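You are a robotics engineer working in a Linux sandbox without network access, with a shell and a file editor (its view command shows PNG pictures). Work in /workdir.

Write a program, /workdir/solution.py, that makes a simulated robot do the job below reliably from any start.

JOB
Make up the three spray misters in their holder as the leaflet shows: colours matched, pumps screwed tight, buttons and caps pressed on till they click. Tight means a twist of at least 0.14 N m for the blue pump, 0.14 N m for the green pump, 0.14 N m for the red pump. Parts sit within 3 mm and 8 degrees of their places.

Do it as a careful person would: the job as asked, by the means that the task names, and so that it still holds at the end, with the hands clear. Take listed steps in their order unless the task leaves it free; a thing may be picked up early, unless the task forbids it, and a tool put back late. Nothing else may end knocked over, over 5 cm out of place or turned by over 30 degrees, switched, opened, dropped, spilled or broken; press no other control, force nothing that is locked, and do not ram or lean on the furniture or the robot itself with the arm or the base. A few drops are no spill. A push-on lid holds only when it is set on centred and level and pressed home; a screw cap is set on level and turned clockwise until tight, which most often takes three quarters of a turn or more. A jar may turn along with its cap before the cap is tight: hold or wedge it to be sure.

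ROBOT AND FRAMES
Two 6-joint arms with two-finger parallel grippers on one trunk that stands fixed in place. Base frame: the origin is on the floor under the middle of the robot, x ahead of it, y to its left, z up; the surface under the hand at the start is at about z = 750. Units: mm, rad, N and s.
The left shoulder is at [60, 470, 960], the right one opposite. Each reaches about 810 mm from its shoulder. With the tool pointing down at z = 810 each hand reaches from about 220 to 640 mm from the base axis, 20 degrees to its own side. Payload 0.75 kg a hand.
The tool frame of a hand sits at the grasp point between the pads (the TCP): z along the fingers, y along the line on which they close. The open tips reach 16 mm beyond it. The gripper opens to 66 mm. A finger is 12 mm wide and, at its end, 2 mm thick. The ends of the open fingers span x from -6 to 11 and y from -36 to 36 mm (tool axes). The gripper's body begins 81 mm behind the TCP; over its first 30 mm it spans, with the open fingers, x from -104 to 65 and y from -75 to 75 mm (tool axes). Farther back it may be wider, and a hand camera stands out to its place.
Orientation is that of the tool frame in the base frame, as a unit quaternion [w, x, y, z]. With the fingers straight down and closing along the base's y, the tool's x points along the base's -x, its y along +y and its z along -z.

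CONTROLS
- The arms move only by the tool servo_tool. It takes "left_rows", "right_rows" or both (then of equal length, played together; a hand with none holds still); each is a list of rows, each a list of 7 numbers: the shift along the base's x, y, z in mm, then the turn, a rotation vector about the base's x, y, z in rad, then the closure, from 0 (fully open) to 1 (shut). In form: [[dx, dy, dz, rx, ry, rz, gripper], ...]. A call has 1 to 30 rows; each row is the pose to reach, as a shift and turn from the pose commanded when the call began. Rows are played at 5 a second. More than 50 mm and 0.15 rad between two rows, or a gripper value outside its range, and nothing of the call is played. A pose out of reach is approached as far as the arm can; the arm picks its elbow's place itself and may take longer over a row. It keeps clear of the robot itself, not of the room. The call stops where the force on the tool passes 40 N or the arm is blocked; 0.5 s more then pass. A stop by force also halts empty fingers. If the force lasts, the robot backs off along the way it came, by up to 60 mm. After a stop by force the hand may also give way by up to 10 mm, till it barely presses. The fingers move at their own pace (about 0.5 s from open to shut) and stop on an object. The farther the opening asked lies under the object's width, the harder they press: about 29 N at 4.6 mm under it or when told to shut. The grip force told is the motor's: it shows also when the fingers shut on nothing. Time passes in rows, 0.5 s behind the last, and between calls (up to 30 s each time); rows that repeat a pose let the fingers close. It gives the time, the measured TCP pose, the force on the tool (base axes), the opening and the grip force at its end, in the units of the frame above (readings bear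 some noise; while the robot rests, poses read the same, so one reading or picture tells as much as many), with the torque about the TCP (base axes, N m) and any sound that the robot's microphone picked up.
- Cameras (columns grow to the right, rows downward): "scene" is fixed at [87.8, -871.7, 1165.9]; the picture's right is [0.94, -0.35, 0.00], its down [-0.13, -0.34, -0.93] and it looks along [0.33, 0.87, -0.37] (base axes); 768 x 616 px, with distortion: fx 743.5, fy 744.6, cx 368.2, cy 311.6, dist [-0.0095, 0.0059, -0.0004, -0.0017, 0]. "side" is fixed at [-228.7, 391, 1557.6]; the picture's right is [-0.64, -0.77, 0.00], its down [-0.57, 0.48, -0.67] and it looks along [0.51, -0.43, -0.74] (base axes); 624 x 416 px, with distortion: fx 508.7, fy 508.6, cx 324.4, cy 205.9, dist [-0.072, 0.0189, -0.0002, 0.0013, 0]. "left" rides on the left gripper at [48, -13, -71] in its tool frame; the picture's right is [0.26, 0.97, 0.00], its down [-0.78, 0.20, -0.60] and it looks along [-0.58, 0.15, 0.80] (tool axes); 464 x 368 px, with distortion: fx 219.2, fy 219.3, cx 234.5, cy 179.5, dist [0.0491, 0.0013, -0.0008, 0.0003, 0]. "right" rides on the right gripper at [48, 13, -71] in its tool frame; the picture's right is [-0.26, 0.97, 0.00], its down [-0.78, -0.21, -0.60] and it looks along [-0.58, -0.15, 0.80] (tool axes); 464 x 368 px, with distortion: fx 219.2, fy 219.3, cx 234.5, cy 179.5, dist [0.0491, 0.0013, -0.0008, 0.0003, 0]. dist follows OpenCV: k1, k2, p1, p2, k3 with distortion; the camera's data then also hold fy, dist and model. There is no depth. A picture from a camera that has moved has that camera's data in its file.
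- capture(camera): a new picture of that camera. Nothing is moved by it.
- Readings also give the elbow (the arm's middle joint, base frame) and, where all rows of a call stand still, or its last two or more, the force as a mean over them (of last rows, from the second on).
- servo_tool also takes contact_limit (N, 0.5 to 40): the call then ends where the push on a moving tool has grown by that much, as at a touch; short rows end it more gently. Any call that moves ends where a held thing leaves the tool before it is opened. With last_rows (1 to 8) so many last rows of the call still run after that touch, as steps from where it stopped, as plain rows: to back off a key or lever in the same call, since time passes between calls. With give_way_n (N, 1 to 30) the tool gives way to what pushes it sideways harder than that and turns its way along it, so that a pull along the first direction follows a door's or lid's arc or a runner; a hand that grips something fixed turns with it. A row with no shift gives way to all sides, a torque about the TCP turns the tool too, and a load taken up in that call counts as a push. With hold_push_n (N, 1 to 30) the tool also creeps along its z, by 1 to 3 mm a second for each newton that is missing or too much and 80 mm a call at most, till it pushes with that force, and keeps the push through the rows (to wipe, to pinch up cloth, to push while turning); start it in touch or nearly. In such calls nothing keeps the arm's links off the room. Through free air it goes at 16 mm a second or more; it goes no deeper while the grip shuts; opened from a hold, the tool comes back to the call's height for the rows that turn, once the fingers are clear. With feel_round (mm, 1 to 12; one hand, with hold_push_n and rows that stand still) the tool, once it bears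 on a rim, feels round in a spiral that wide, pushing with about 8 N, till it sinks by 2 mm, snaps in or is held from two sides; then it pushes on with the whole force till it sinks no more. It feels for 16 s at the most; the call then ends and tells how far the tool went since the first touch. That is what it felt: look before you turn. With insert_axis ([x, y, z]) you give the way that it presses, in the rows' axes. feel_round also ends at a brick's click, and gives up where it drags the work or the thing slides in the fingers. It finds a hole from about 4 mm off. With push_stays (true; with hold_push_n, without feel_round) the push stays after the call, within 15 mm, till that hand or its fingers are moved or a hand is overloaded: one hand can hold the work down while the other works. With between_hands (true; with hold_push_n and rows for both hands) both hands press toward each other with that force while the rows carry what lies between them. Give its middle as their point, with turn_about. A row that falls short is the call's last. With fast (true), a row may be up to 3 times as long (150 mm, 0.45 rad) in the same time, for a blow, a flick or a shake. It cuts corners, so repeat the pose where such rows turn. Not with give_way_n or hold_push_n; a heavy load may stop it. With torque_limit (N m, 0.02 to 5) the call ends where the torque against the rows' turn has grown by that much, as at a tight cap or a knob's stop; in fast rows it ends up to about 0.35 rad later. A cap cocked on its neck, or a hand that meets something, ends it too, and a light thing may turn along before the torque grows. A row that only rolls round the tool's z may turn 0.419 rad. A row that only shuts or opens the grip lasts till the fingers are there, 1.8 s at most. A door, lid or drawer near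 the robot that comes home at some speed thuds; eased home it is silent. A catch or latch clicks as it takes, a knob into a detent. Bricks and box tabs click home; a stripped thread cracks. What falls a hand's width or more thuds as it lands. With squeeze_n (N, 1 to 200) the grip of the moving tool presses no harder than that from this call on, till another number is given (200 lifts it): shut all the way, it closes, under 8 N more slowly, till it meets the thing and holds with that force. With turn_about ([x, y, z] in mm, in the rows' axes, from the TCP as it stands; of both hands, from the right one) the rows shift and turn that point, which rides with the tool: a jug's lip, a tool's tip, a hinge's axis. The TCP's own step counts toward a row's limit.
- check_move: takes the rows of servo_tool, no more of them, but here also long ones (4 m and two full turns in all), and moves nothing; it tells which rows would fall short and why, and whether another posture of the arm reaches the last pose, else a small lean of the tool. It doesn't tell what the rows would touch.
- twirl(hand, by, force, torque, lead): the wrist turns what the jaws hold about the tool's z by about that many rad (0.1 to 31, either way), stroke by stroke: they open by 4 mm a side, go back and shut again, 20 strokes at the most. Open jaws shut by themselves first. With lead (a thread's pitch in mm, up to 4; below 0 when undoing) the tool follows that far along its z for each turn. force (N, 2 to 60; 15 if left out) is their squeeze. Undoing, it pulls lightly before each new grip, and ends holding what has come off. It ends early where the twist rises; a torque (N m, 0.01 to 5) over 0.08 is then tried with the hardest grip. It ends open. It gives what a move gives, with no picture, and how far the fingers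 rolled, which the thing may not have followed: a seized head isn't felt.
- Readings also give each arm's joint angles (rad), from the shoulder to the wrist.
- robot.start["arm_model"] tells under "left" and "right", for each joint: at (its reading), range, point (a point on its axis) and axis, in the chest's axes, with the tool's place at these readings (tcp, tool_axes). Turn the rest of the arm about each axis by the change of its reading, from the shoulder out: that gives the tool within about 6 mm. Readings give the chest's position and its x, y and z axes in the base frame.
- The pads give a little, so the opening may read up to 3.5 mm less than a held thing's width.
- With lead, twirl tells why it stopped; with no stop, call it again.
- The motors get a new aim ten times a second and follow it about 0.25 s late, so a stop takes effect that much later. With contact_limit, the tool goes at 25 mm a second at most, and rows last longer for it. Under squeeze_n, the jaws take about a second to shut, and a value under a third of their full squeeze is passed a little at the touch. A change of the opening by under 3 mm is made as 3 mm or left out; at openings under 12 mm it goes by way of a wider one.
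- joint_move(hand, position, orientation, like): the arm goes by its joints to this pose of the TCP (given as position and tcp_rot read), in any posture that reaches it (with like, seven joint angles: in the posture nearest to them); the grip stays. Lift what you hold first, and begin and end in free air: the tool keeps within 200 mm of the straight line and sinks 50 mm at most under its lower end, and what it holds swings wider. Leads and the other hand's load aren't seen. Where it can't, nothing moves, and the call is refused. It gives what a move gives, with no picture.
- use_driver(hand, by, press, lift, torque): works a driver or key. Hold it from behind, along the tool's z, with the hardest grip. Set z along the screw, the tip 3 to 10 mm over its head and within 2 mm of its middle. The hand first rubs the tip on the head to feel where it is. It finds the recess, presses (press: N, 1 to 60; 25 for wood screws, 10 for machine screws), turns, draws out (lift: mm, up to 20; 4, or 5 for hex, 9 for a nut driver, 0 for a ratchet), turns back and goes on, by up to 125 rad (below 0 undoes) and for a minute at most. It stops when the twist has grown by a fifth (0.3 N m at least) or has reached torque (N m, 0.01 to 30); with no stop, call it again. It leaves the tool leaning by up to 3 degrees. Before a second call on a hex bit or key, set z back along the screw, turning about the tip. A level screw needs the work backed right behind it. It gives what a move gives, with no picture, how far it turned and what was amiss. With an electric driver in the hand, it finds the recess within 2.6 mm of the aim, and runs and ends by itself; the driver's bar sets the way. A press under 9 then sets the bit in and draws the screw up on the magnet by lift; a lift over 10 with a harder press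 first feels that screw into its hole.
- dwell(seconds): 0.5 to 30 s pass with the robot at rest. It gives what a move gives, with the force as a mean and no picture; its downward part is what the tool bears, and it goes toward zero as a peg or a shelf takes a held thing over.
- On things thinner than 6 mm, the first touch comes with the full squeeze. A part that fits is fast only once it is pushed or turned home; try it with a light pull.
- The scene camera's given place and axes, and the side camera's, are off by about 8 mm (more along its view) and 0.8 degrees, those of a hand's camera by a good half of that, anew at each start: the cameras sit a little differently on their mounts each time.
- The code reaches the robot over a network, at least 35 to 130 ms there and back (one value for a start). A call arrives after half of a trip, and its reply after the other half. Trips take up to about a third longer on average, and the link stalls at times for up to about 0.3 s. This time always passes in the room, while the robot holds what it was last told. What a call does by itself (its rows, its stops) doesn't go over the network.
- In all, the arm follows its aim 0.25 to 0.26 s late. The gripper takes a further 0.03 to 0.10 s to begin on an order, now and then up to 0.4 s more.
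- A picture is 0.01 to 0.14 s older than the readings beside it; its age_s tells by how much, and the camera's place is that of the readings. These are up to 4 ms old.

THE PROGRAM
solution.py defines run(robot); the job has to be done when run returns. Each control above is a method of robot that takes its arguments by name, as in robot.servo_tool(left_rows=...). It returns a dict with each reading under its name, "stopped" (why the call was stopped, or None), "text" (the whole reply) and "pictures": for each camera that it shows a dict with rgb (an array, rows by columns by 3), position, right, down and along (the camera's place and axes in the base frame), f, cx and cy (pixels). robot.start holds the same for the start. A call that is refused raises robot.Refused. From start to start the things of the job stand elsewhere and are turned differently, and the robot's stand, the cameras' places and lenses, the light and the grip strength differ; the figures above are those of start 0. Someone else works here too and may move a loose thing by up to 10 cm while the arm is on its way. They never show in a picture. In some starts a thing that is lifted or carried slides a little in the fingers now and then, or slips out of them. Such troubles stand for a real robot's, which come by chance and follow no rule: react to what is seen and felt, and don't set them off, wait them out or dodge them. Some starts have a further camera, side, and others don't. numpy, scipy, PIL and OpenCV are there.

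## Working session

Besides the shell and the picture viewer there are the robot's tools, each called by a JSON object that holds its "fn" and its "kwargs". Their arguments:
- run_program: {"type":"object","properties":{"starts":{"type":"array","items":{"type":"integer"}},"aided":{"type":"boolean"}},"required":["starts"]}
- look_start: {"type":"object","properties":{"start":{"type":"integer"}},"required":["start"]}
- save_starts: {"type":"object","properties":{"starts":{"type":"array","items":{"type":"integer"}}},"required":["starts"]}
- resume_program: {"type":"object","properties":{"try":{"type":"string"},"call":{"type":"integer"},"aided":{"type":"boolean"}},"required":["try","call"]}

Start 0 reads:
t: 0.0
left_position: [321.6, 146.7, 1063.2]
left_tcp_rot: [-0.004, 0.002, 1.0, 0.006]
left_ft_force: [0.1, 0.0, 0.0]
left_ft_torque: [0.02, -0.03, 0.01]
left_finger_gap: 65.9
left_gripper_force: 0.1
left_joint angles: [0.89, 0.206, 0.0, 1.292, 0.0, 1.658, 0.887]
left_elbow: [135.1, 377.0, 1241.0]
right_position: [314.7, -159.6, 1089.5]
right_tcp_rot: [-0.005, -0.003, 1.0, -0.005]
right_ft_force: [-0.2, -0.3, -0.3]
right_ft_torque: [-0.03, -0.02, 0.03]
right_finger_gap: 65.9
right_gripper_force: 0.0
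right_joint angles: [0.883, 0.164, 0.0, 1.264, 0.0, 1.728, 0.878]
right_elbow: [127.9, -387.0, 1246.1]
chest position: [-0.0, -0.0, 960.0]
chest axes: [[1.0, -0.0002, 0.0], [0.0002, 1.0, 0.0], [0.0, 0.0, 1.0]]
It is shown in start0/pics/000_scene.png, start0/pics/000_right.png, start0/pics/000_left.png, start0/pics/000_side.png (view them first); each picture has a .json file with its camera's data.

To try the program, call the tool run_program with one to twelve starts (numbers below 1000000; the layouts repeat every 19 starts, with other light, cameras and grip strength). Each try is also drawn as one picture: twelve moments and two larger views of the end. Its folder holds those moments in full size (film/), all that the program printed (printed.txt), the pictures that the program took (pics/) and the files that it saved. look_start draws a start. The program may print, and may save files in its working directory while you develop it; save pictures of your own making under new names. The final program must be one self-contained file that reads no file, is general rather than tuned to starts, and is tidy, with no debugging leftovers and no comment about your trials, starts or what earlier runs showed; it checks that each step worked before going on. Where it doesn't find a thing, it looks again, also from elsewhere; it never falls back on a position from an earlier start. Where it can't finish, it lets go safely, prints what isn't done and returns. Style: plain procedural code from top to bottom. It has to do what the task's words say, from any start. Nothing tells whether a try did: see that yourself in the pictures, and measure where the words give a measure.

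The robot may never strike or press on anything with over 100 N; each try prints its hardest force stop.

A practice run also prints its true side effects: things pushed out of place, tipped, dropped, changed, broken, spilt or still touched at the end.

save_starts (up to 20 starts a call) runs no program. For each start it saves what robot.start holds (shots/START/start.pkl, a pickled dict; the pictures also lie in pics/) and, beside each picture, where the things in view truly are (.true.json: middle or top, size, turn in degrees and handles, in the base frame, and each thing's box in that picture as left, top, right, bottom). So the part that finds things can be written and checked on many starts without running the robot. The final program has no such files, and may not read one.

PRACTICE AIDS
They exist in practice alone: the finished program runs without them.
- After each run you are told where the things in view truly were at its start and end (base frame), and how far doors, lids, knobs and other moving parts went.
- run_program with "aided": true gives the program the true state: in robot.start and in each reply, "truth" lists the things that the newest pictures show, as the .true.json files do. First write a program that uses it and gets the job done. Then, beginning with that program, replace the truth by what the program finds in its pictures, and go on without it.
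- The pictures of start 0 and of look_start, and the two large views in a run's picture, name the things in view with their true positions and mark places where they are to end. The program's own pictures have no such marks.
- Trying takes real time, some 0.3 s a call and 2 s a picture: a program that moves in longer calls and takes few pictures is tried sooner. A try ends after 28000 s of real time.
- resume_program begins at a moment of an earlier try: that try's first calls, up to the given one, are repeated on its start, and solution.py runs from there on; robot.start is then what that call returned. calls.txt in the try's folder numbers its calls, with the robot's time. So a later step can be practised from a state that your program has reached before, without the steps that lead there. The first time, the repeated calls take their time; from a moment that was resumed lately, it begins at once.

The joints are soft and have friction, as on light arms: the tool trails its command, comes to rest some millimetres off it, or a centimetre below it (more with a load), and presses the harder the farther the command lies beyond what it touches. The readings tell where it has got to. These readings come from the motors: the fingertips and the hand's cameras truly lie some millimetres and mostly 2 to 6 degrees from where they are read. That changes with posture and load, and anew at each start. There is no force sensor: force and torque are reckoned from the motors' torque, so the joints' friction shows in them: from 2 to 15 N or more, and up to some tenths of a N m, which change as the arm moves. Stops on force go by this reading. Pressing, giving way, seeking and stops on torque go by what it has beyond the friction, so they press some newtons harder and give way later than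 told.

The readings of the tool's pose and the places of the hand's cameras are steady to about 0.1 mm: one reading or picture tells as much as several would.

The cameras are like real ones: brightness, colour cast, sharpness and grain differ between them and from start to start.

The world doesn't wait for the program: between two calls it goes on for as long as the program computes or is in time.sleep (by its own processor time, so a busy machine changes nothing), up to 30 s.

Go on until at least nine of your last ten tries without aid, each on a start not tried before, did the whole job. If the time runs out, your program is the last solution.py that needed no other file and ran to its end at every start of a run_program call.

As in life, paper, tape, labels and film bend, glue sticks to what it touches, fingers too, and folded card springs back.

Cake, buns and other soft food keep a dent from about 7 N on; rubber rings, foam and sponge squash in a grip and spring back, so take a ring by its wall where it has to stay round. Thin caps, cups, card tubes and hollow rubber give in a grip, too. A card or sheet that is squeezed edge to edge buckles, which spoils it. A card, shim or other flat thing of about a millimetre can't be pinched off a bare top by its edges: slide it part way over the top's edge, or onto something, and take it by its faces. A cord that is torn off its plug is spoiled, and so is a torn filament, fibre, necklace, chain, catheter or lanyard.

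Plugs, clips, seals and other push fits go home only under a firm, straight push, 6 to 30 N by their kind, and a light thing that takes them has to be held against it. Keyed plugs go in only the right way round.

```bash
cd /workdir; ls -laR . | head -60; for f in start0/pics/*.json; do echo $f; cat $f; echo; done; nproc; free -g; python3 -V
```

```text
.:
total 16
drwxr-xr-x  4 agent agent 4096 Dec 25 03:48 .
drwxr-xr-x 22 root  root  4096 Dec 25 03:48 ..
drwxr-xr-x  2 agent agent 4096 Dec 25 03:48 pics
drwxr-xr-x  3 agent agent 4096 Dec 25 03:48 start0

./pics:
total 8
drwxr-xr-x 2 agent agent 4096 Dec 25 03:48 .
drwxr-xr-x 4 agent agent 4096 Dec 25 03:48 ..

./start0:
total 12
drwxr-xr-x 3 agent agent 4096 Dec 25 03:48 .
drwxr-xr-x 4 agent agent 4096 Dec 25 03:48 ..
drwxr-xr-x 2 agent agent 4096 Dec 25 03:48 pics

./start0/pics:
total 1572
drwxr-xr-x 2 agent agent   4096 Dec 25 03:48 .
drwxr-xr-x 3 agent agent   4096 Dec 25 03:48 ..
-rw-r--r-- 1 agent agent    273 Jan  1  1970 000_left.json
-rw-r--r-- 1 agent agent 259481 Jan  1  1970 000_left.png
-rw-r--r-- 1 agent agent    275 Jan  1  1970 000_right.json
-rw-r--r-- 1 agent agent 207603 Jan  1  1970 000_right.png
-rw-r--r-- 1 agent agent    276 Jan  1  1970 000_scene.json
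-rw-r--r-- 1 agent agent 744242 Jan  1  1970 000_scene.png
-rw-r--r-- 1 agent agent    276 Jan  1  1970 000_side.json
-rw-r--r-- 1 agent agent 366259 Jan  1  1970 000_side.png
start0/pics/000_left.json
{"position": [275.0, 132.9, 1134.8], "right": [-0.2508, 0.9679, 0.0132], "down": [0.7831, 0.195, 0.5905], "along": [0.5691, 0.1585, -0.8069], "f": 219.2, "cx": 234.5, "cy": 179.5, "fy": 219.3, "dist": [0.0491, 0.0013, -0.0008, 0.0003, 0], "model": "radial", "age_s": 0.022}
start0/pics/000_right.json
{"position": [266.2, -146.7, 1160.9], "right": [0.2523, 0.9676, -0.0142], "down": [0.7827, -0.1954, 0.591], "along": [0.569, -0.1603, -0.8066], "f": 219.2, "cx": 234.5, "cy": 179.5, "fy": 219.3, "dist": [0.0491, 0.0013, -0.0008, 0.0003, 0], "model": "radial", "age_s": 0.016}
start0/pics/000_scene.json
{"position": [87.8, -871.7, 1165.9], "right": [0.9365, -0.3506, 0.0], "down": [-0.1281, -0.3421, -0.9309], "along": [0.3264, 0.8718, -0.3653], "f": 743.5, "cx": 368.2, "cy": 311.6, "fy": 744.6, "dist": [-0.0095, 0.0059, -0.0004, -0.0017, 0], "model": "radial", "age_s": 0.112}
start0/pics/000_side.json
{"position": [-228.7, 391.0, 1557.6], "right": [-0.6415, -0.7671, 0.0], "down": [-0.5686, 0.4755, -0.6712], "along": [0.5149, -0.4306, -0.7412], "f": 508.7, "cx": 324.4, "cy": 205.9, "fy": 508.6, "dist": [-0.072, 0.0189, -0.0002, 0.0013, 0], "model": "radial", "age_s": 0.088}
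2
               total        used        free      shared  buff/cache   available
Mem:               3           0           3           0           0           3
Swap:              0           0           0
Python 3.13.15
```

View /workdir/start0/pics/000_scene.png

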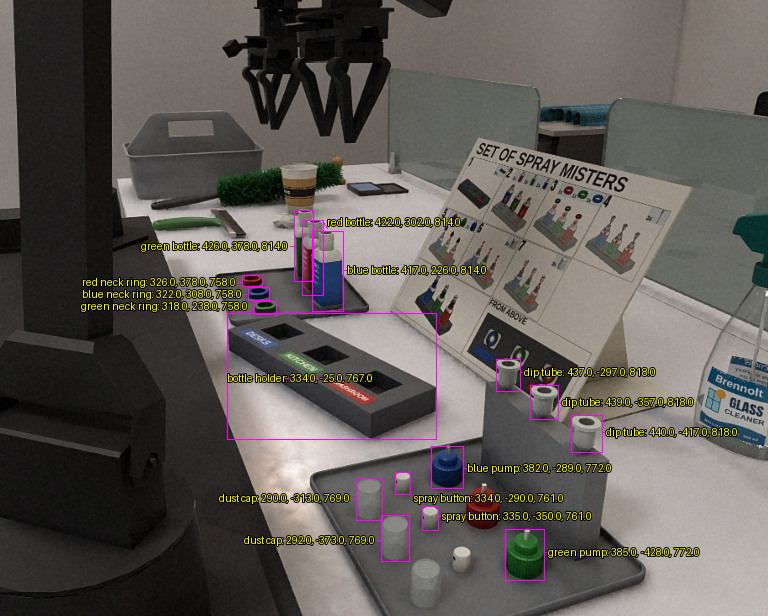

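View /workdir/start0/pics/000_right.png

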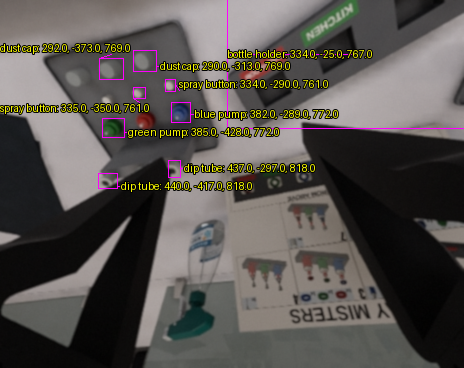

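View /workdir/start0/pics/000_left.png

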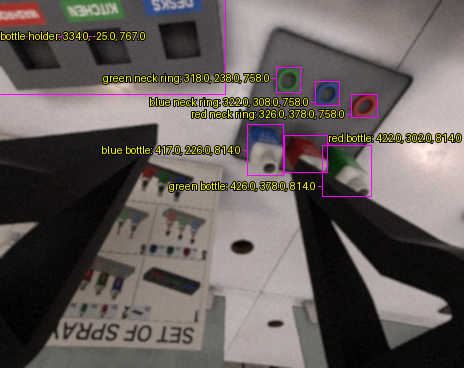

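View /workdir/start0/pics/000_side.png

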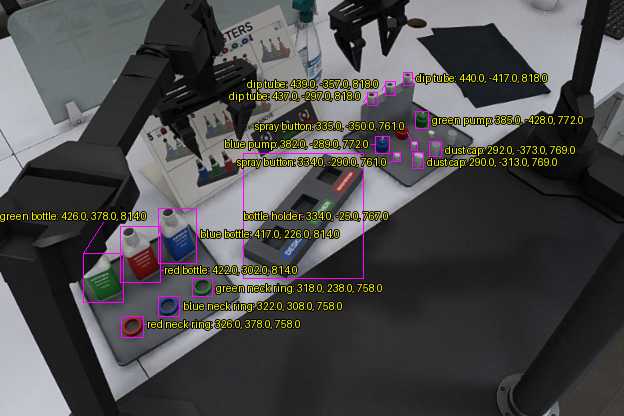

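{"fn": "save_starts", "kwargs": {"starts": [0,1,2,3,4,5,6,7,8,9,10,11,12,13,14,15,16,17,18]}}

```text
shots/0: start.pkl, pics/000_scene.true.json, pics/000_right.true.json, pics/000_left.true.json, pics/000_side.true.json
shots/1: start.pkl, pics/000_scene.true.json, pics/000_right.true.json, pics/000_left.true.json, pics/000_side.true.json
shots/2: start.pkl, pics/000_scene.true.json, pics/000_right.true.json, pics/000_left.true.json, pics/000_side.true.json
shots/3: start.pkl, pics/000_scene.true.json, pics/000_right.true.json, pics/000_left.true.json, pics/000_side.true.json
shots/4: start.pkl, pics/000_scene.true.json, pics/000_right.true.json, pics/000_left.true.json, pics/000_side.true.json
shots/5: start.pkl, pics/000_scene.true.json, pics/000_right.true.json, pics/000_left.true.json, pics/000_side.true.json
shots/6: start.pkl, pics/000_scene.true.json, pics/000_right.true.json, pics/000_left.true.json, pics/000_side.true.json
shots/7: start.pkl, pics/000_scene.true.json, pics/000_right.true.json, pics/000_left.true.json, pics/000_side.true.json
shots/8: start.pkl, pics/000_scene.true.json, pics/000_right.true.json, pics/000_left.true.json, pics/000_side.true.json
shots/9: start.pkl, pics/000_scene.true.json, pics/000_right.true.json, pics/000_left.true.json, pics/000_side.true.json
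shots/10: start.pkl, pics/000_scene.true.json, pics/000_right.true.json, pics/000_left.true.json, pics/000_side.true.json
shots/11: start.pkl, pics/000_scene.true.json, pics/000_right.true.json, pics/000_left.true.json, pics/000_side.true.json
shots/12: start.pkl, pics/000_scene.true.json, pics/000_right.true.json, pics/000_left.true.json, pics/000_side.true.json
shots/13: start.pkl, pics/000_scene.true.json, pics/000_right.true.json, pics/000_left.true.json, pics/000_side.true.json
shots/14: start.pkl, pics/000_scene.true.json, pics/000_right.true.json, pics/000_left.true.json, pics/000_side.true.json
shots/15: start.pkl, pics/000_scene.true.json, pics/000_right.true.json, pics/000_left.true.json, pics/000_side.true.json
shots/16: start.pkl, pics/000_scene.true.json, pics/000_right.true.json, pics/000_left.true.json, pics/000_side.true.json
shots/17: start.pkl, pics/000_scene.true.json, pics/000_right.true.json, pics/000_left.true.json, pics/000_side.true.json
shots/18: start.pkl, pics/000_scene.true.json, pics/000_right.true.json, pics/000_left.true.json, pics/000_side.true.json
```

```bash
cd /workdir; ls -R shots/0; python3 -c "
import pickle,pprint,numpy as np
s=pickle.load(open('shots/0/start.pkl','rb'))
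for k,v in s.items():
    if k=='pictures':
        for c,p in v.items(): print(c,{a:(b.shape if a=='rgb' else b) for a,b in p.items()})
    else: print(k,':',v)
"; cat shots/0/pics/000_scene.true.json; echo; cat shots/0/pics/000_side.true.json; pip list 2>/dev/null
```

```text
shots/0:
pics
start.pkl

shots/0/pics:
000_left.json
000_left.png
000_left.true.json
000_right.json
000_right.png
000_right.true.json
000_scene.json
000_scene.png
000_scene.true.json
000_side.json
000_side.png
000_side.true.json
stopped : None
text : t: 0.0
left_position: [321.6, 146.7, 1063.2]
left_tcp_rot: [-0.004, 0.002, 1.0, 0.006]
left_ft_force: [0.1, 0.0, 0.0]
left_ft_torque: [0.02, -0.03, 0.01]
left_finger_gap: 65.9
left_gripper_force: 0.1
left_joint angles: [0.89, 0.206, 0.0, 1.292, 0.0, 1.658, 0.887]
left_elbow: [135.1, 377.0, 1241.0]
right_position: [314.7, -159.6, 1089.5]
right_tcp_rot: [-0.005, -0.003, 1.0, -0.005]
right_ft_force: [-0.2, -0.3, -0.3]
right_ft_torque: [-0.03, -0.02, 0.03]
right_finger_gap: 65.9
right_gripper_force: 0.0
right_joint angles: [0.883, 0.164, 0.0, 1.264, 0.0, 1.728, 0.878]
right_elbow: [127.9, -387.0, 1246.1]
chest position: [-0.0, -0.0, 960.0]
chest axes: [[1.0, -0.0002, 0.0], [0.0002, 1.0, 0.0], [0.0, 0.0, 1.0]]
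t : 0.0
left_position : [321.6, 146.7, 1063.2]
left_tcp_rot : [-0.004, 0.002, 1.0, 0.006]
left_ft_force : [0.1, 0.0, 0.0]
left_ft_torque : [0.02, -0.03, 0.01]
left_finger_gap : 65.9
left_gripper_force : 0.1
left_joint angles : [0.89, 0.206, 0.0, 1.292, 0.0, 1.658, 0.887]
left_elbow : [135.1, 377.0, 1241.0]
right_position : [314.7, -159.6, 1089.5]
right_tcp_rot : [-0.005, -0.003, 1.0, -0.005]
right_ft_force : [-0.2, -0.3, -0.3]
right_ft_torque : [-0.03, -0.02, 0.03]
right_finger_gap : 65.9
right_gripper_force : 0.0
right_joint angles : [0.883, 0.164, 0.0, 1.264, 0.0, 1.728, 0.878]
right_elbow : [127.9, -387.0, 1246.1]
chest position : [-0.0, -0.0, 960.0]
chest axes : [[1.0, -0.0002, 0.0], [0.0002, 1.0, 0.0], [0.0, 0.0, 1.0]]
scene {'position': array([  87.8, -871.7, 1165.9]), 'right': array([ 0.9365, -0.3506,  0.    ]), 'down': array([-0.1281, -0.3421, -0.9309]), 'along': array([ 0.3264,  0.8718, -0.3653]), 'f': 743.5, 'cx': 368.2, 'cy': 311.6, 'fy': 744.6, 'dist': array([-0.0095,  0.0059, -0.0004, -0.0017,  0.    ]), 'model': 'radial', 'age_s': 0.112, 'rgb': (616, 768, 3)}
right {'position': array([ 266.2, -146.7, 1160.9]), 'right': array([ 0.2523,  0.9676, -0.0142]), 'down': array([ 0.7827, -0.1954,  0.591 ]), 'along': array([ 0.569 , -0.1603, -0.8066]), 'f': 219.2, 'cx': 234.5, 'cy': 179.5, 'fy': 219.3, 'dist': array([ 0.0491,  0.0013, -0.0008,  0.0003,  0.    ]), 'model': 'radial', 'age_s': 0.016, 'rgb': (368, 464, 3)}
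left {'position': array([ 275. ,  132.9, 1134.8]), 'right': array([-0.2508,  0.9679,  0.0132]), 'down': array([0.7831, 0.195 , 0.5905]), 'along': array([ 0.5691,  0.1585, -0.8069]), 'f': 219.2, 'cx': 234.5, 'cy': 179.5, 'fy': 219.3, 'dist': array([ 0.0491,  0.0013, -0.0008,  0.0003,  0.    ]), 'model': 'radial', 'age_s': 0.022, 'rgb': (368, 464, 3)}
side {'position': array([-228.7,  391. , 1557.6]), 'right': array([-0.6415, -0.7671,  0.    ]), 'down': array([-0.5686,  0.4755, -0.6712]), 'along': array([ 0.5149, -0.4306, -0.7412]), 'f': 508.7, 'cx': 324.4, 'cy': 205.9, 'fy': 508.6, 'dist': array([-0.072 ,  0.0189, -0.0002,  0.0013,  0.    ]), 'model': 'radial', 'age_s': 0.088, 'rgb': (416, 624, 3)}
arm_model : {'left': {'at': [0.89099, 0.20665, 0.0, 1.29172, 0.0, 1.65859, 0.88593], 'range': [[-3.05433, 3.05433], [-1.81514, 1.22173], [0.0, 0.0], [0.03491, 3.10669], [-3.05433, 3.05433], [-1.8326, 2.19911], [-3.05433, 3.05433]], 'point': [[60.0, 470.0, -48.0], [60.0, 470.0, 0.0], [60.0, 470.0, 0.0], [135.4, 376.8, 281.4], [260.8, 221.7, 295.8], [323.5, 144.1, 303.1], [322.4, 145.4, 198.3]], 'axis': [[0.0, 0.0, -1.0], [0.7777, 0.6287, 0.0], [0.0, 0.0, 0.0], [0.7777, 0.6287, 0.0], [-0.627, 0.7756, -0.0722], [0.7777, 0.6287, 0.0001], [0.0097, -0.0121, 0.9999]], 'slides': [False, False, False, False, False, False, False], 'tcp': [321.6, 146.5, 103.3], 'tool_axes': [[-1.0, 0.0041, 0.009], [0.0042, 0.9999, 0.0121], [-0.0089, 0.0121, -0.9999]]}, 'right': {'at': [0.88349, 0.16336, 0.0, 1.26432, 0.00035, 1.72875, 0.87808], 'range': [[-3.05433, 3.05433], [-1.81514, 1.22173], [0.0, 0.0], [0.03491, 3.10669], [-3.05433, 3.05433], [-1.8326, 2.19911], [-3.05433, 3.05433]], 'point': [[60.0, -470.0, -48.0], [60.0, -470.0, 0.0], [60.0, -470.0, 0.0], [128.2, -386.9, 286.3], [253.8, -233.9, 314.9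], [316.6, -157.4, 329.2], [315.6, -158.5, 224.4]], 'axis': [[0.0, 0.0, 1.0], [-0.773, 0.6344, 0.0], [0.0, 0.0, 0.0], [-0.773, 0.6344, 0.0], [0.6279, 0.7651, 0.1428], [-0.773, 0.6344, 0.0003], [-0.0096, -0.0111, -0.9999]], 'slides': [False, False, False, False, False, False, False], 'tcp': [314.8, -159.6, 129.4], 'tool_axes': [[-1.0, -0.0047, 0.0088], [-0.0048, 0.9999, -0.0111], [-0.0088, -0.0111, -0.9999]]}}
{"time_s": 0.0, "things": [{"name": "bottle holder", "centre": [334.0, -25.0, 767.0], "size": [310.0, 100.0, 34.0], "yaw": -71.0, "tilt": 0, "foot_top_z": [750.0, 784.0], "box": [227, 313, 436, 439]}, {"name": "blue bottle", "centre": [417.0, 226.0, 814.0], "size": [48.0, 38.0, 120.0], "yaw": -85.0, "tilt": 0, "foot_top_z": [754.0, 874.0], "box": [312, 231, 343, 311]}, {"name": "blue neck ring", "centre": [322.0, 308.0, 758.0], "size": [36.0, 36.0, 9.0], "yaw": -93.0, "tilt": 0, "foot_top_z": [754.0, 763.0], "box": [248, 287, 269, 300]}, {"name": "dip tube", "centre": [437.0, -297.0, 818.0], "size": [23.0, 23.0, 115.0], "yaw": -89.0, "tilt": 0, "foot_top_z": [760.0, 875.0], "box": [496, 359, 520, 391]}, {"name": "green bottle", "centre": [426.0, 378.0, 814.0], "size": [48.0, 38.0, 120.0], "yaw": -99.0, "tilt": 0, "foot_top_z": [754.0, 874.0], "box": [294, 210, 313, 281]}, {"name": "green neck ring", "centre": [318.0, 238.0, 758.0], "size": [36.0, 36.0, 9.0], "yaw": -93.0, "tilt": 0, "foot_top_z": [754.0, 763.0], "box": [254, 301, 276, 314]}, {"name": "dip tube", "centre": [439.0, -357.0, 818.0], "size": [23.0, 23.0, 115.0], "yaw": -89.0, "tilt": 0, "foot_top_z": [760.0, 875.0], "box": [530, 385, 558, 419]}, {"name": "red bottle", "centre": [422.0, 302.0, 814.0], "size": [48.0, 38.0, 120.0], "yaw": -90.0, "tilt": 0, "foot_top_z": [754.0, 874.0], "box": [302, 220, 323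, 295]}, {"name": "red neck ring", "centre": [326.0, 378.0, 758.0], "size": [36.0, 36.0, 9.0], "yaw": -93.0, "tilt": 0, "foot_top_z": [754.0, 763.0], "box": [242, 275, 262, 286]}, {"name": "dip tube", "centre": [440.0, -417.0, 818.0], "size": [23.0, 23.0, 115.0], "yaw": -89.0, "tilt": 0, "foot_top_z": [760.0, 875.0], "box": [571, 415, 602, 452]}, {"name": "blue pump", "centre": [382.0, -289.0, 772.0], "size": [30.0, 30.0, 37.0], "yaw": -89.0, "tilt": 0, "foot_top_z": [754.0, 791.0], "box": [431, 446, 463, 488]}, {"name": "spray button", "centre": [334.0, -290.0, 761.0], "size": [14.0, 14.0, 15.0], "yaw": -89.0, "tilt": 0, "foot_top_z": [754.0, 769.0], "box": [395, 472, 410, 494]}, {"name": "dust cap", "centre": [290.0, -313.0, 769.0], "size": [24.0, 24.0, 30.0], "yaw": -89.0, "tilt": 0, "foot_top_z": [754.0, 783.0], "box": [356, 478, 382, 520]}, {"name": "green pump", "centre": [385.0, -428.0, 772.0], "size": [30.0, 30.0, 37.0], "yaw": -89.0, "tilt": 0, "foot_top_z": [754.0, 791.0], "box": [505, 529, 544, 580]}, {"name": "spray button", "centre": [335.0, -350.0, 761.0], "size": [14.0, 14.0, 15.0], "yaw": -89.0, "tilt": 0, "foot_top_z": [754.0, 769.0], "box": [422, 506, 438, 530]}, {"name": "dust cap", "centre": [292.0, -373.0, 769.0], "size": [24.0, 24.0, 30.0], "yaw": -89.0, "tilt": 0, "foot_top_z": [754.0, 783.0], "box": [381, 515, 409, 561]}]}
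{"time_s": 0.0, "things": [{"name": "bottle holder", "centre": [334.0, -25.0, 767.0], "size": [310.0, 100.0, 34.0], "yaw": -71.0, "tilt": 0, "foot_top_z": [750.0, 784.0], "box": [243, 153, 363, 278]}, {"name": "blue bottle", "centre": [417.0, 226.0, 814.0], "size": [48.0, 38.0, 120.0], "yaw": -85.0, "tilt": 0, "foot_top_z": [754.0, 874.0], "box": [158, 208, 196, 263]}, {"name": "blue neck ring", "centre": [322.0, 308.0, 758.0], "size": [36.0, 36.0, 9.0], "yaw": -93.0, "tilt": 0, "foot_top_z": [754.0, 763.0], "box": [158, 296, 179, 316]}, {"name": "dip tube", "centre": [437.0, -297.0, 818.0], "size": [23.0, 23.0, 115.0], "yaw": -89.0, "tilt": 0, "foot_top_z": [760.0, 875.0], "box": [367, 92, 377, 105]}, {"name": "green bottle", "centre": [426.0, 378.0, 814.0], "size": [48.0, 38.0, 120.0], "yaw": -99.0, "tilt": 0, "foot_top_z": [754.0, 874.0], "box": [83, 253, 123, 302]}, {"name": "green neck ring", "centre": [318.0, 238.0, 758.0], "size": [36.0, 36.0, 9.0], "yaw": -93.0, "tilt": 0, "foot_top_z": [754.0, 763.0], "box": [192, 278, 212, 296]}, {"name": "dip tube", "centre": [439.0, -357.0, 818.0], "size": [23.0, 23.0, 115.0], "yaw": -89.0, "tilt": 0, "foot_top_z": [760.0, 875.0], "box": [385, 81, 395, 95]}, {"name": "red bottle", "centre": [422.0, 302.0, 814.0], "size": [48.0, 38.0, 120.0], "yaw": -90.0, "tilt": 0, "foot_top_z": [754.0, 874.0], "box": [120, 226, 160, 282]}, {"name": "red neck ring", "centre": [326.0, 378.0, 758.0], "size": [36.0, 36.0, 9.0], "yaw": -93.0, "tilt": 0, "foot_top_z": [754.0, 763.0], "box": [121, 316, 143, 337]}, {"name": "dip tube", "centre": [440.0, -417.0, 818.0], "size": [23.0, 23.0, 115.0], "yaw": -89.0, "tilt": 0, "foot_top_z": [760.0, 875.0], "box": [403, 72, 412, 85]}, {"name": "blue pump", "centre": [382.0, -289.0, 772.0], "size": [30.0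, 30.0, 37.0], "yaw": -89.0, "tilt": 0, "foot_top_z": [754.0, 791.0], "box": [375, 136, 389, 153]}, {"name": "spray button", "centre": [334.0, -290.0, 761.0], "size": [14.0, 14.0, 15.0], "yaw": -89.0, "tilt": 0, "foot_top_z": [754.0, 769.0], "box": [393, 152, 400, 161]}, {"name": "dust cap", "centre": [290.0, -313.0, 769.0], "size": [24.0, 24.0, 30.0], "yaw": -89.0, "tilt": 0, "foot_top_z": [754.0, 783.0], "box": [412, 152, 423, 168]}, {"name": "green pump", "centre": [385.0, -428.0, 772.0], "size": [30.0, 30.0, 37.0], "yaw": -89.0, "tilt": 0, "foot_top_z": [754.0, 791.0], "box": [415, 111, 428, 128]}, {"name": "spray button", "centre": [335.0, -350.0, 761.0], "size": [14.0, 14.0, 15.0], "yaw": -89.0, "tilt": 0, "foot_top_z": [754.0, 769.0], "box": [411, 141, 417, 150]}, {"name": "dust cap", "centre": [292.0, -373.0, 769.0], "size": [24.0, 24.0, 30.0], "yaw": -89.0, "tilt": 0, "foot_top_z": [754.0, 783.0], "box": [429, 141, 441, 156]}]}
```

```bash
cd /workdir; mkdir -p v; python3 -c "
import pickle,numpy as np,cv2,json,glob
ims=[]
for i in range(19):
    s=pickle.load(open(f'shots/{i}/start.pkl','rb'))
    print(i,list(s['pictures']),s['left_position'],s['right_position'],s['chest position'])
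    for c,p in s['pictures'].items(): print('   ',c,p['rgb'].shape,p['position'],p['f'])
    ims.append(s['pictures']['scene']['rgb'])
s=pickle.load(open('shots/0/start.pkl','rb'))
im=s['pictures']['scene']['rgb'][120:430,380:700]
cv2.imwrite('v/leaf0.png',cv2.resize(im[:,:,::-1],None,fx=4,fy=4,interpolation=cv2.INTER_CUBIC))
for k in range(0,19,6):
    t=[cv2.resize(x,(640,513)) for x in ims[k:k+6]]
    while len(t)<6:t.append(t[0]*0)
    cv2.imwrite(f'v/sc{k}.png',np.vstack([np.hstack(t[:3]),np.hstack(t[3:])])[:,:,::-1])
"; python3 -c "import cv2,scipy,numpy;print(cv2.__version__,scipy.__version__,numpy.__version__)"; python3 -c "import mujoco"; python3 -c "import torch"; python3 -c "import matplotlib"; which gcc
```

```text
0 ['scene', 'right', 'left', 'side'] [321.6, 146.7, 1063.2] [314.7, -159.6, 1089.5] [-0.0, -0.0, 960.0]
    scene (616, 768, 3) [  87.8 -871.7 1165.9] 743.5
    right (368, 464, 3) [ 266.2 -146.7 1160.9] 219.2
    left (368, 464, 3) [ 275.   132.9 1134.8] 219.2
    side (416, 624, 3) [-228.7  391.  1557.6] 508.7
1 ['scene', 'right', 'left', 'side'] [344.8, 236.4, 1089.7] [330.7, -121.2, 1047.5] [0.0, -0.2, 960.0]
    scene (616, 768, 3) [ 111.4  903.9 1087.7] 838.1
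    right (368, 464, 3) [ 282.8 -108.  1119.2] 219.2
    left (368, 464, 3) [ 298.1  222.9 1161.1] 219.2
    side (416, 624, 3) [ 617.8 -705.4 1393.2] 393.4
2 ['scene', 'right', 'left', 'side'] [378.4, 175.9, 972.9] [333.1, -114.0, 1037.4] [0.0, 0.0, 960.1]
    scene (616, 768, 3) [ 629.6 -862.8 1068.6] 790.6
    right (368, 464, 3) [ 285.5  -99.9 1109.1] 219.2
    left (368, 464, 3) [ 331.   161.9 1044.8] 219.2
    side (416, 624, 3) [-177.9 -894.7 2245.2] 531.6
3 ['scene', 'right', 'left', 'side'] [280.2, 70.6, 1046.5] [357.0, -216.8, 1049.5] [0.1, -0.1, 959.9]
    scene (616, 768, 3) [ 360.7 -913.1 1149.5] 745.8
    right (368, 464, 3) [ 309.6 -202.4 1121.3] 219.2
    left (368, 464, 3) [ 232.2   56.7 1118. ] 219.2
    side (416, 624, 3) [ 105.7 -500.7 1629.3] 393.7
4 ['scene', 'right', 'left', 'side'] [266.1, 113.3, 1070.6] [384.0, -161.0, 973.3] [0.0, 0.0, 960.3]
    scene (616, 768, 3) [  34.1 -805.3 1157.6] 761.8
    right (368, 464, 3) [ 336.6 -146.6 1045. ] 219.2
    left (368, 464, 3) [ 218.3   99.2 1142.1] 219.2
    side (416, 624, 3) [-450.4 -947.9 2003.7] 531.6
5 ['scene', 'right', 'left', 'side'] [337.6, 101.0, 972.5] [349.0, -228.3, 1014.0] [-0.2, -0.1, 960.1]
    scene (616, 768, 3) [ 136.9  788.5 1176.2] 737.0
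    right (368, 464, 3) [ 301.8 -216.2 1085.7] 219.2
    left (368, 464, 3) [ 290.    88.  1043.9] 219.2
    side (416, 624, 3) [-415.1 -773.8 2291.8] 531.6
6 ['scene', 'right', 'left', 'side'] [339.3, 95.5, 997.0] [364.6, -202.7, 997.3] [0.1, -0.0, 960.1]
    scene (616, 768, 3) [ 145.7 -942.7 1152.6] 767.1
    right (368, 464, 3) [ 316.3 -190.1 1069.1] 219.2
    left (368, 464, 3) [ 292.4   82.3 1068.8] 219.2
    side (416, 624, 3) [-248.6 -732.2 1845.8] 531.6
7 ['scene', 'right', 'left', 'side'] [343.2, 80.4, 971.1] [472.3, -332.1, 1002.4] [0.0, 0.2, 960.1]
    scene (616, 768, 3) [  -3.8 -884.3 1177.6] 740.0
    right (368, 464, 3) [ 424.1 -319.8 1073.3] 219.2
    left (368, 464, 3) [ 295.6   67.5 1042.6] 219.2
    side (416, 624, 3) [ -47.5  735.6 1739.7] 531.6
8 ['scene', 'right', 'left', 'side'] [357.1, 216.3, 1068.1] [346.8, -60.1, 971.6] [0.2, 0.1, 960.0]
    scene (616, 768, 3) [ 180.5  873.9 1215.7] 729.7
    right (368, 464, 3) [ 299.6  -47.7 1043. ] 219.2
    left (368, 464, 3) [ 309.8  203.6 1139.9] 219.2
    side (416, 624, 3) [-2.0000e-01 -5.3930e+02  1.9378e+03] 522.7
9 ['scene', 'right', 'left', 'side'] [313.0, 164.6, 1068.6] [335.7, -105.9, 1049.9] [-0.1, 0.0, 960.0]
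    scene (616, 768, 3) [  49.1 -768.2 1262.2] 749.0
    right (368, 464, 3) [ 287.4  -93.1 1121.6] 219.2
    left (368, 464, 3) [ 266.4  151.4 1140. ] 219.2
    side (416, 624, 3) [ 769.8 -528.8 1426.4] 437.4
10 ['scene', 'right', 'left', 'side'] [285.5, 41.5, 1051.4] [392.1, -449.8, 1098.7] [-0.2, 0.1, 959.9]
    scene (616, 768, 3) [   16.6 -1024.1  1083. ] 814.1
    right (368, 464, 3) [ 344.1 -438.  1170.6] 219.2
    left (368, 464, 3) [ 238.5   27.6 1122.6] 219.2
    side (416, 624, 3) [-463.8  585.2 1717.1] 531.6
11 ['scene', 'right', 'left', 'side'] [331.4, 120.8, 1018.5] [334.5, -250.7, 1088.4] [-0.1, 0.1, 960.1]
    scene (616, 768, 3) [  95.1  724.7 1290. ] 705.3
    right (368, 464, 3) [ 288.  -236.9 1160.1] 219.2
    left (368, 464, 3) [ 283.8  107.4 1090.1] 219.2
    side (416, 624, 3) [ 704.2  701.2 1817.9] 531.6
12 ['scene', 'right', 'left', 'side'] [269.7, 103.6, 1081.4] [337.1, -102.3, 1039.0] [0.0, -0.2, 959.9]
    scene (616, 768, 3) [ 147.4  840.  1092.2] 795.8
    right (368, 464, 3) [ 288.7  -88.2 1110.6] 219.2
    left (368, 464, 3) [ 222.5   89.9 1152.7] 219.2
    side (416, 624, 3) [ 590.5 -490.6 1653.6] 353.2
13 ['scene', 'right', 'left', 'side'] [296.8, 192.8, 1090.2] [351.6, -28.0, 1009.3] [0.1, 0.1, 960.1]
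    scene (616, 768, 3) [ 226.1 -741.4 1218.2] 697.0
    right (368, 464, 3) [ 303.   -14.2 1080.8] 219.2
    left (368, 464, 3) [ 250.   179.2 1161.7] 219.2
    side (416, 624, 3) [ 862.6  -94.1 1666.7] 442.8
14 ['scene', 'right', 'left', 'side'] [348.0, 54.0, 1004.7] [378.4, -301.6, 1059.8] [-0.1, -0.1, 959.9]
    scene (616, 768, 3) [ 110.2  700.9 1227.4] 836.0
    right (368, 464, 3) [ 332.3 -289.  1131.6] 219.2
    left (368, 464, 3) [ 300.2   40.9 1076. ] 219.2
    side (416, 624, 3) [ 183.5 -847.4 1461.6] 389.6
15 ['scene', 'right', 'left', 'side'] [402.7, 372.1, 1037.5] [351.2, -23.0, 971.3] [0.1, 0.0, 959.9]
    scene (616, 768, 3) [ 152.5 -759.5 1148.2] 806.9
    right (368, 464, 3) [ 302.9   -9.  1043. ] 219.2
    left (368, 464, 3) [ 356.1  359.  1109.3] 219.2
    side (416, 624, 3) [ 869.2  199.8 1634.9] 476.4
16 ['scene', 'right', 'left', 'side'] [274.0, 92.5, 1054.8] [380.0, -172.0, 973.2] [0.0, 0.0, 959.9]
    scene (616, 768, 3) [ 623.2 -894.5 1139. ] 801.4
    right (368, 464, 3) [ 333.9 -159.  1044.9] 219.2
    left (368, 464, 3) [ 225.9   79.2 1126.4] 219.2
    side (416, 624, 3) [-161.  -727.4 1923.7] 516.0
17 ['scene', 'right', 'left', 'side'] [385.5, 233.5, 1046.7] [346.3, -61.0, 971.8] [0.1, -0.0, 959.9]
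    scene (616, 768, 3) [  93.6 -798.5 1250.8] 774.2
    right (368, 464, 3) [ 298.   -47.3 1043.5] 219.2
    left (368, 464, 3) [ 339.   219.9 1118.6] 219.2
    side (416, 624, 3) [-373.2 -790.3 2222.4] 531.6
18 ['scene', 'right', 'left', 'side'] [337.2, 246.2, 1051.5] [284.0, -48.6, 1064.7] [-0.1, 0.0, 959.9]
    scene (616, 768, 3) [  70.  -780.7 1253.3] 721.6
    right (368, 464, 3) [ 235.8  -35.6 1136. ] 219.2
    left (368, 464, 3) [ 290.4  233.1 1123.1] 219.2
    side (416, 624, 3) [ -406.2 -1125.   1886. ] 531.6
4.12.0 1.16.1 2.3.5Traceback (most recent call last):
  File "<string>", line 1, in <module>
    import torch
ModuleNotFoundError: No module named 'torch'
Traceback (most recent call last):
  File "<string>", line 1, in <module>
    import matplotlib
ModuleNotFoundError: No module named 'matplotlib'
which: no gcc in (/usr/local/sbin:/usr/local/bin:/usr/sbin:/usr/bin:/sbin:/bin)
```

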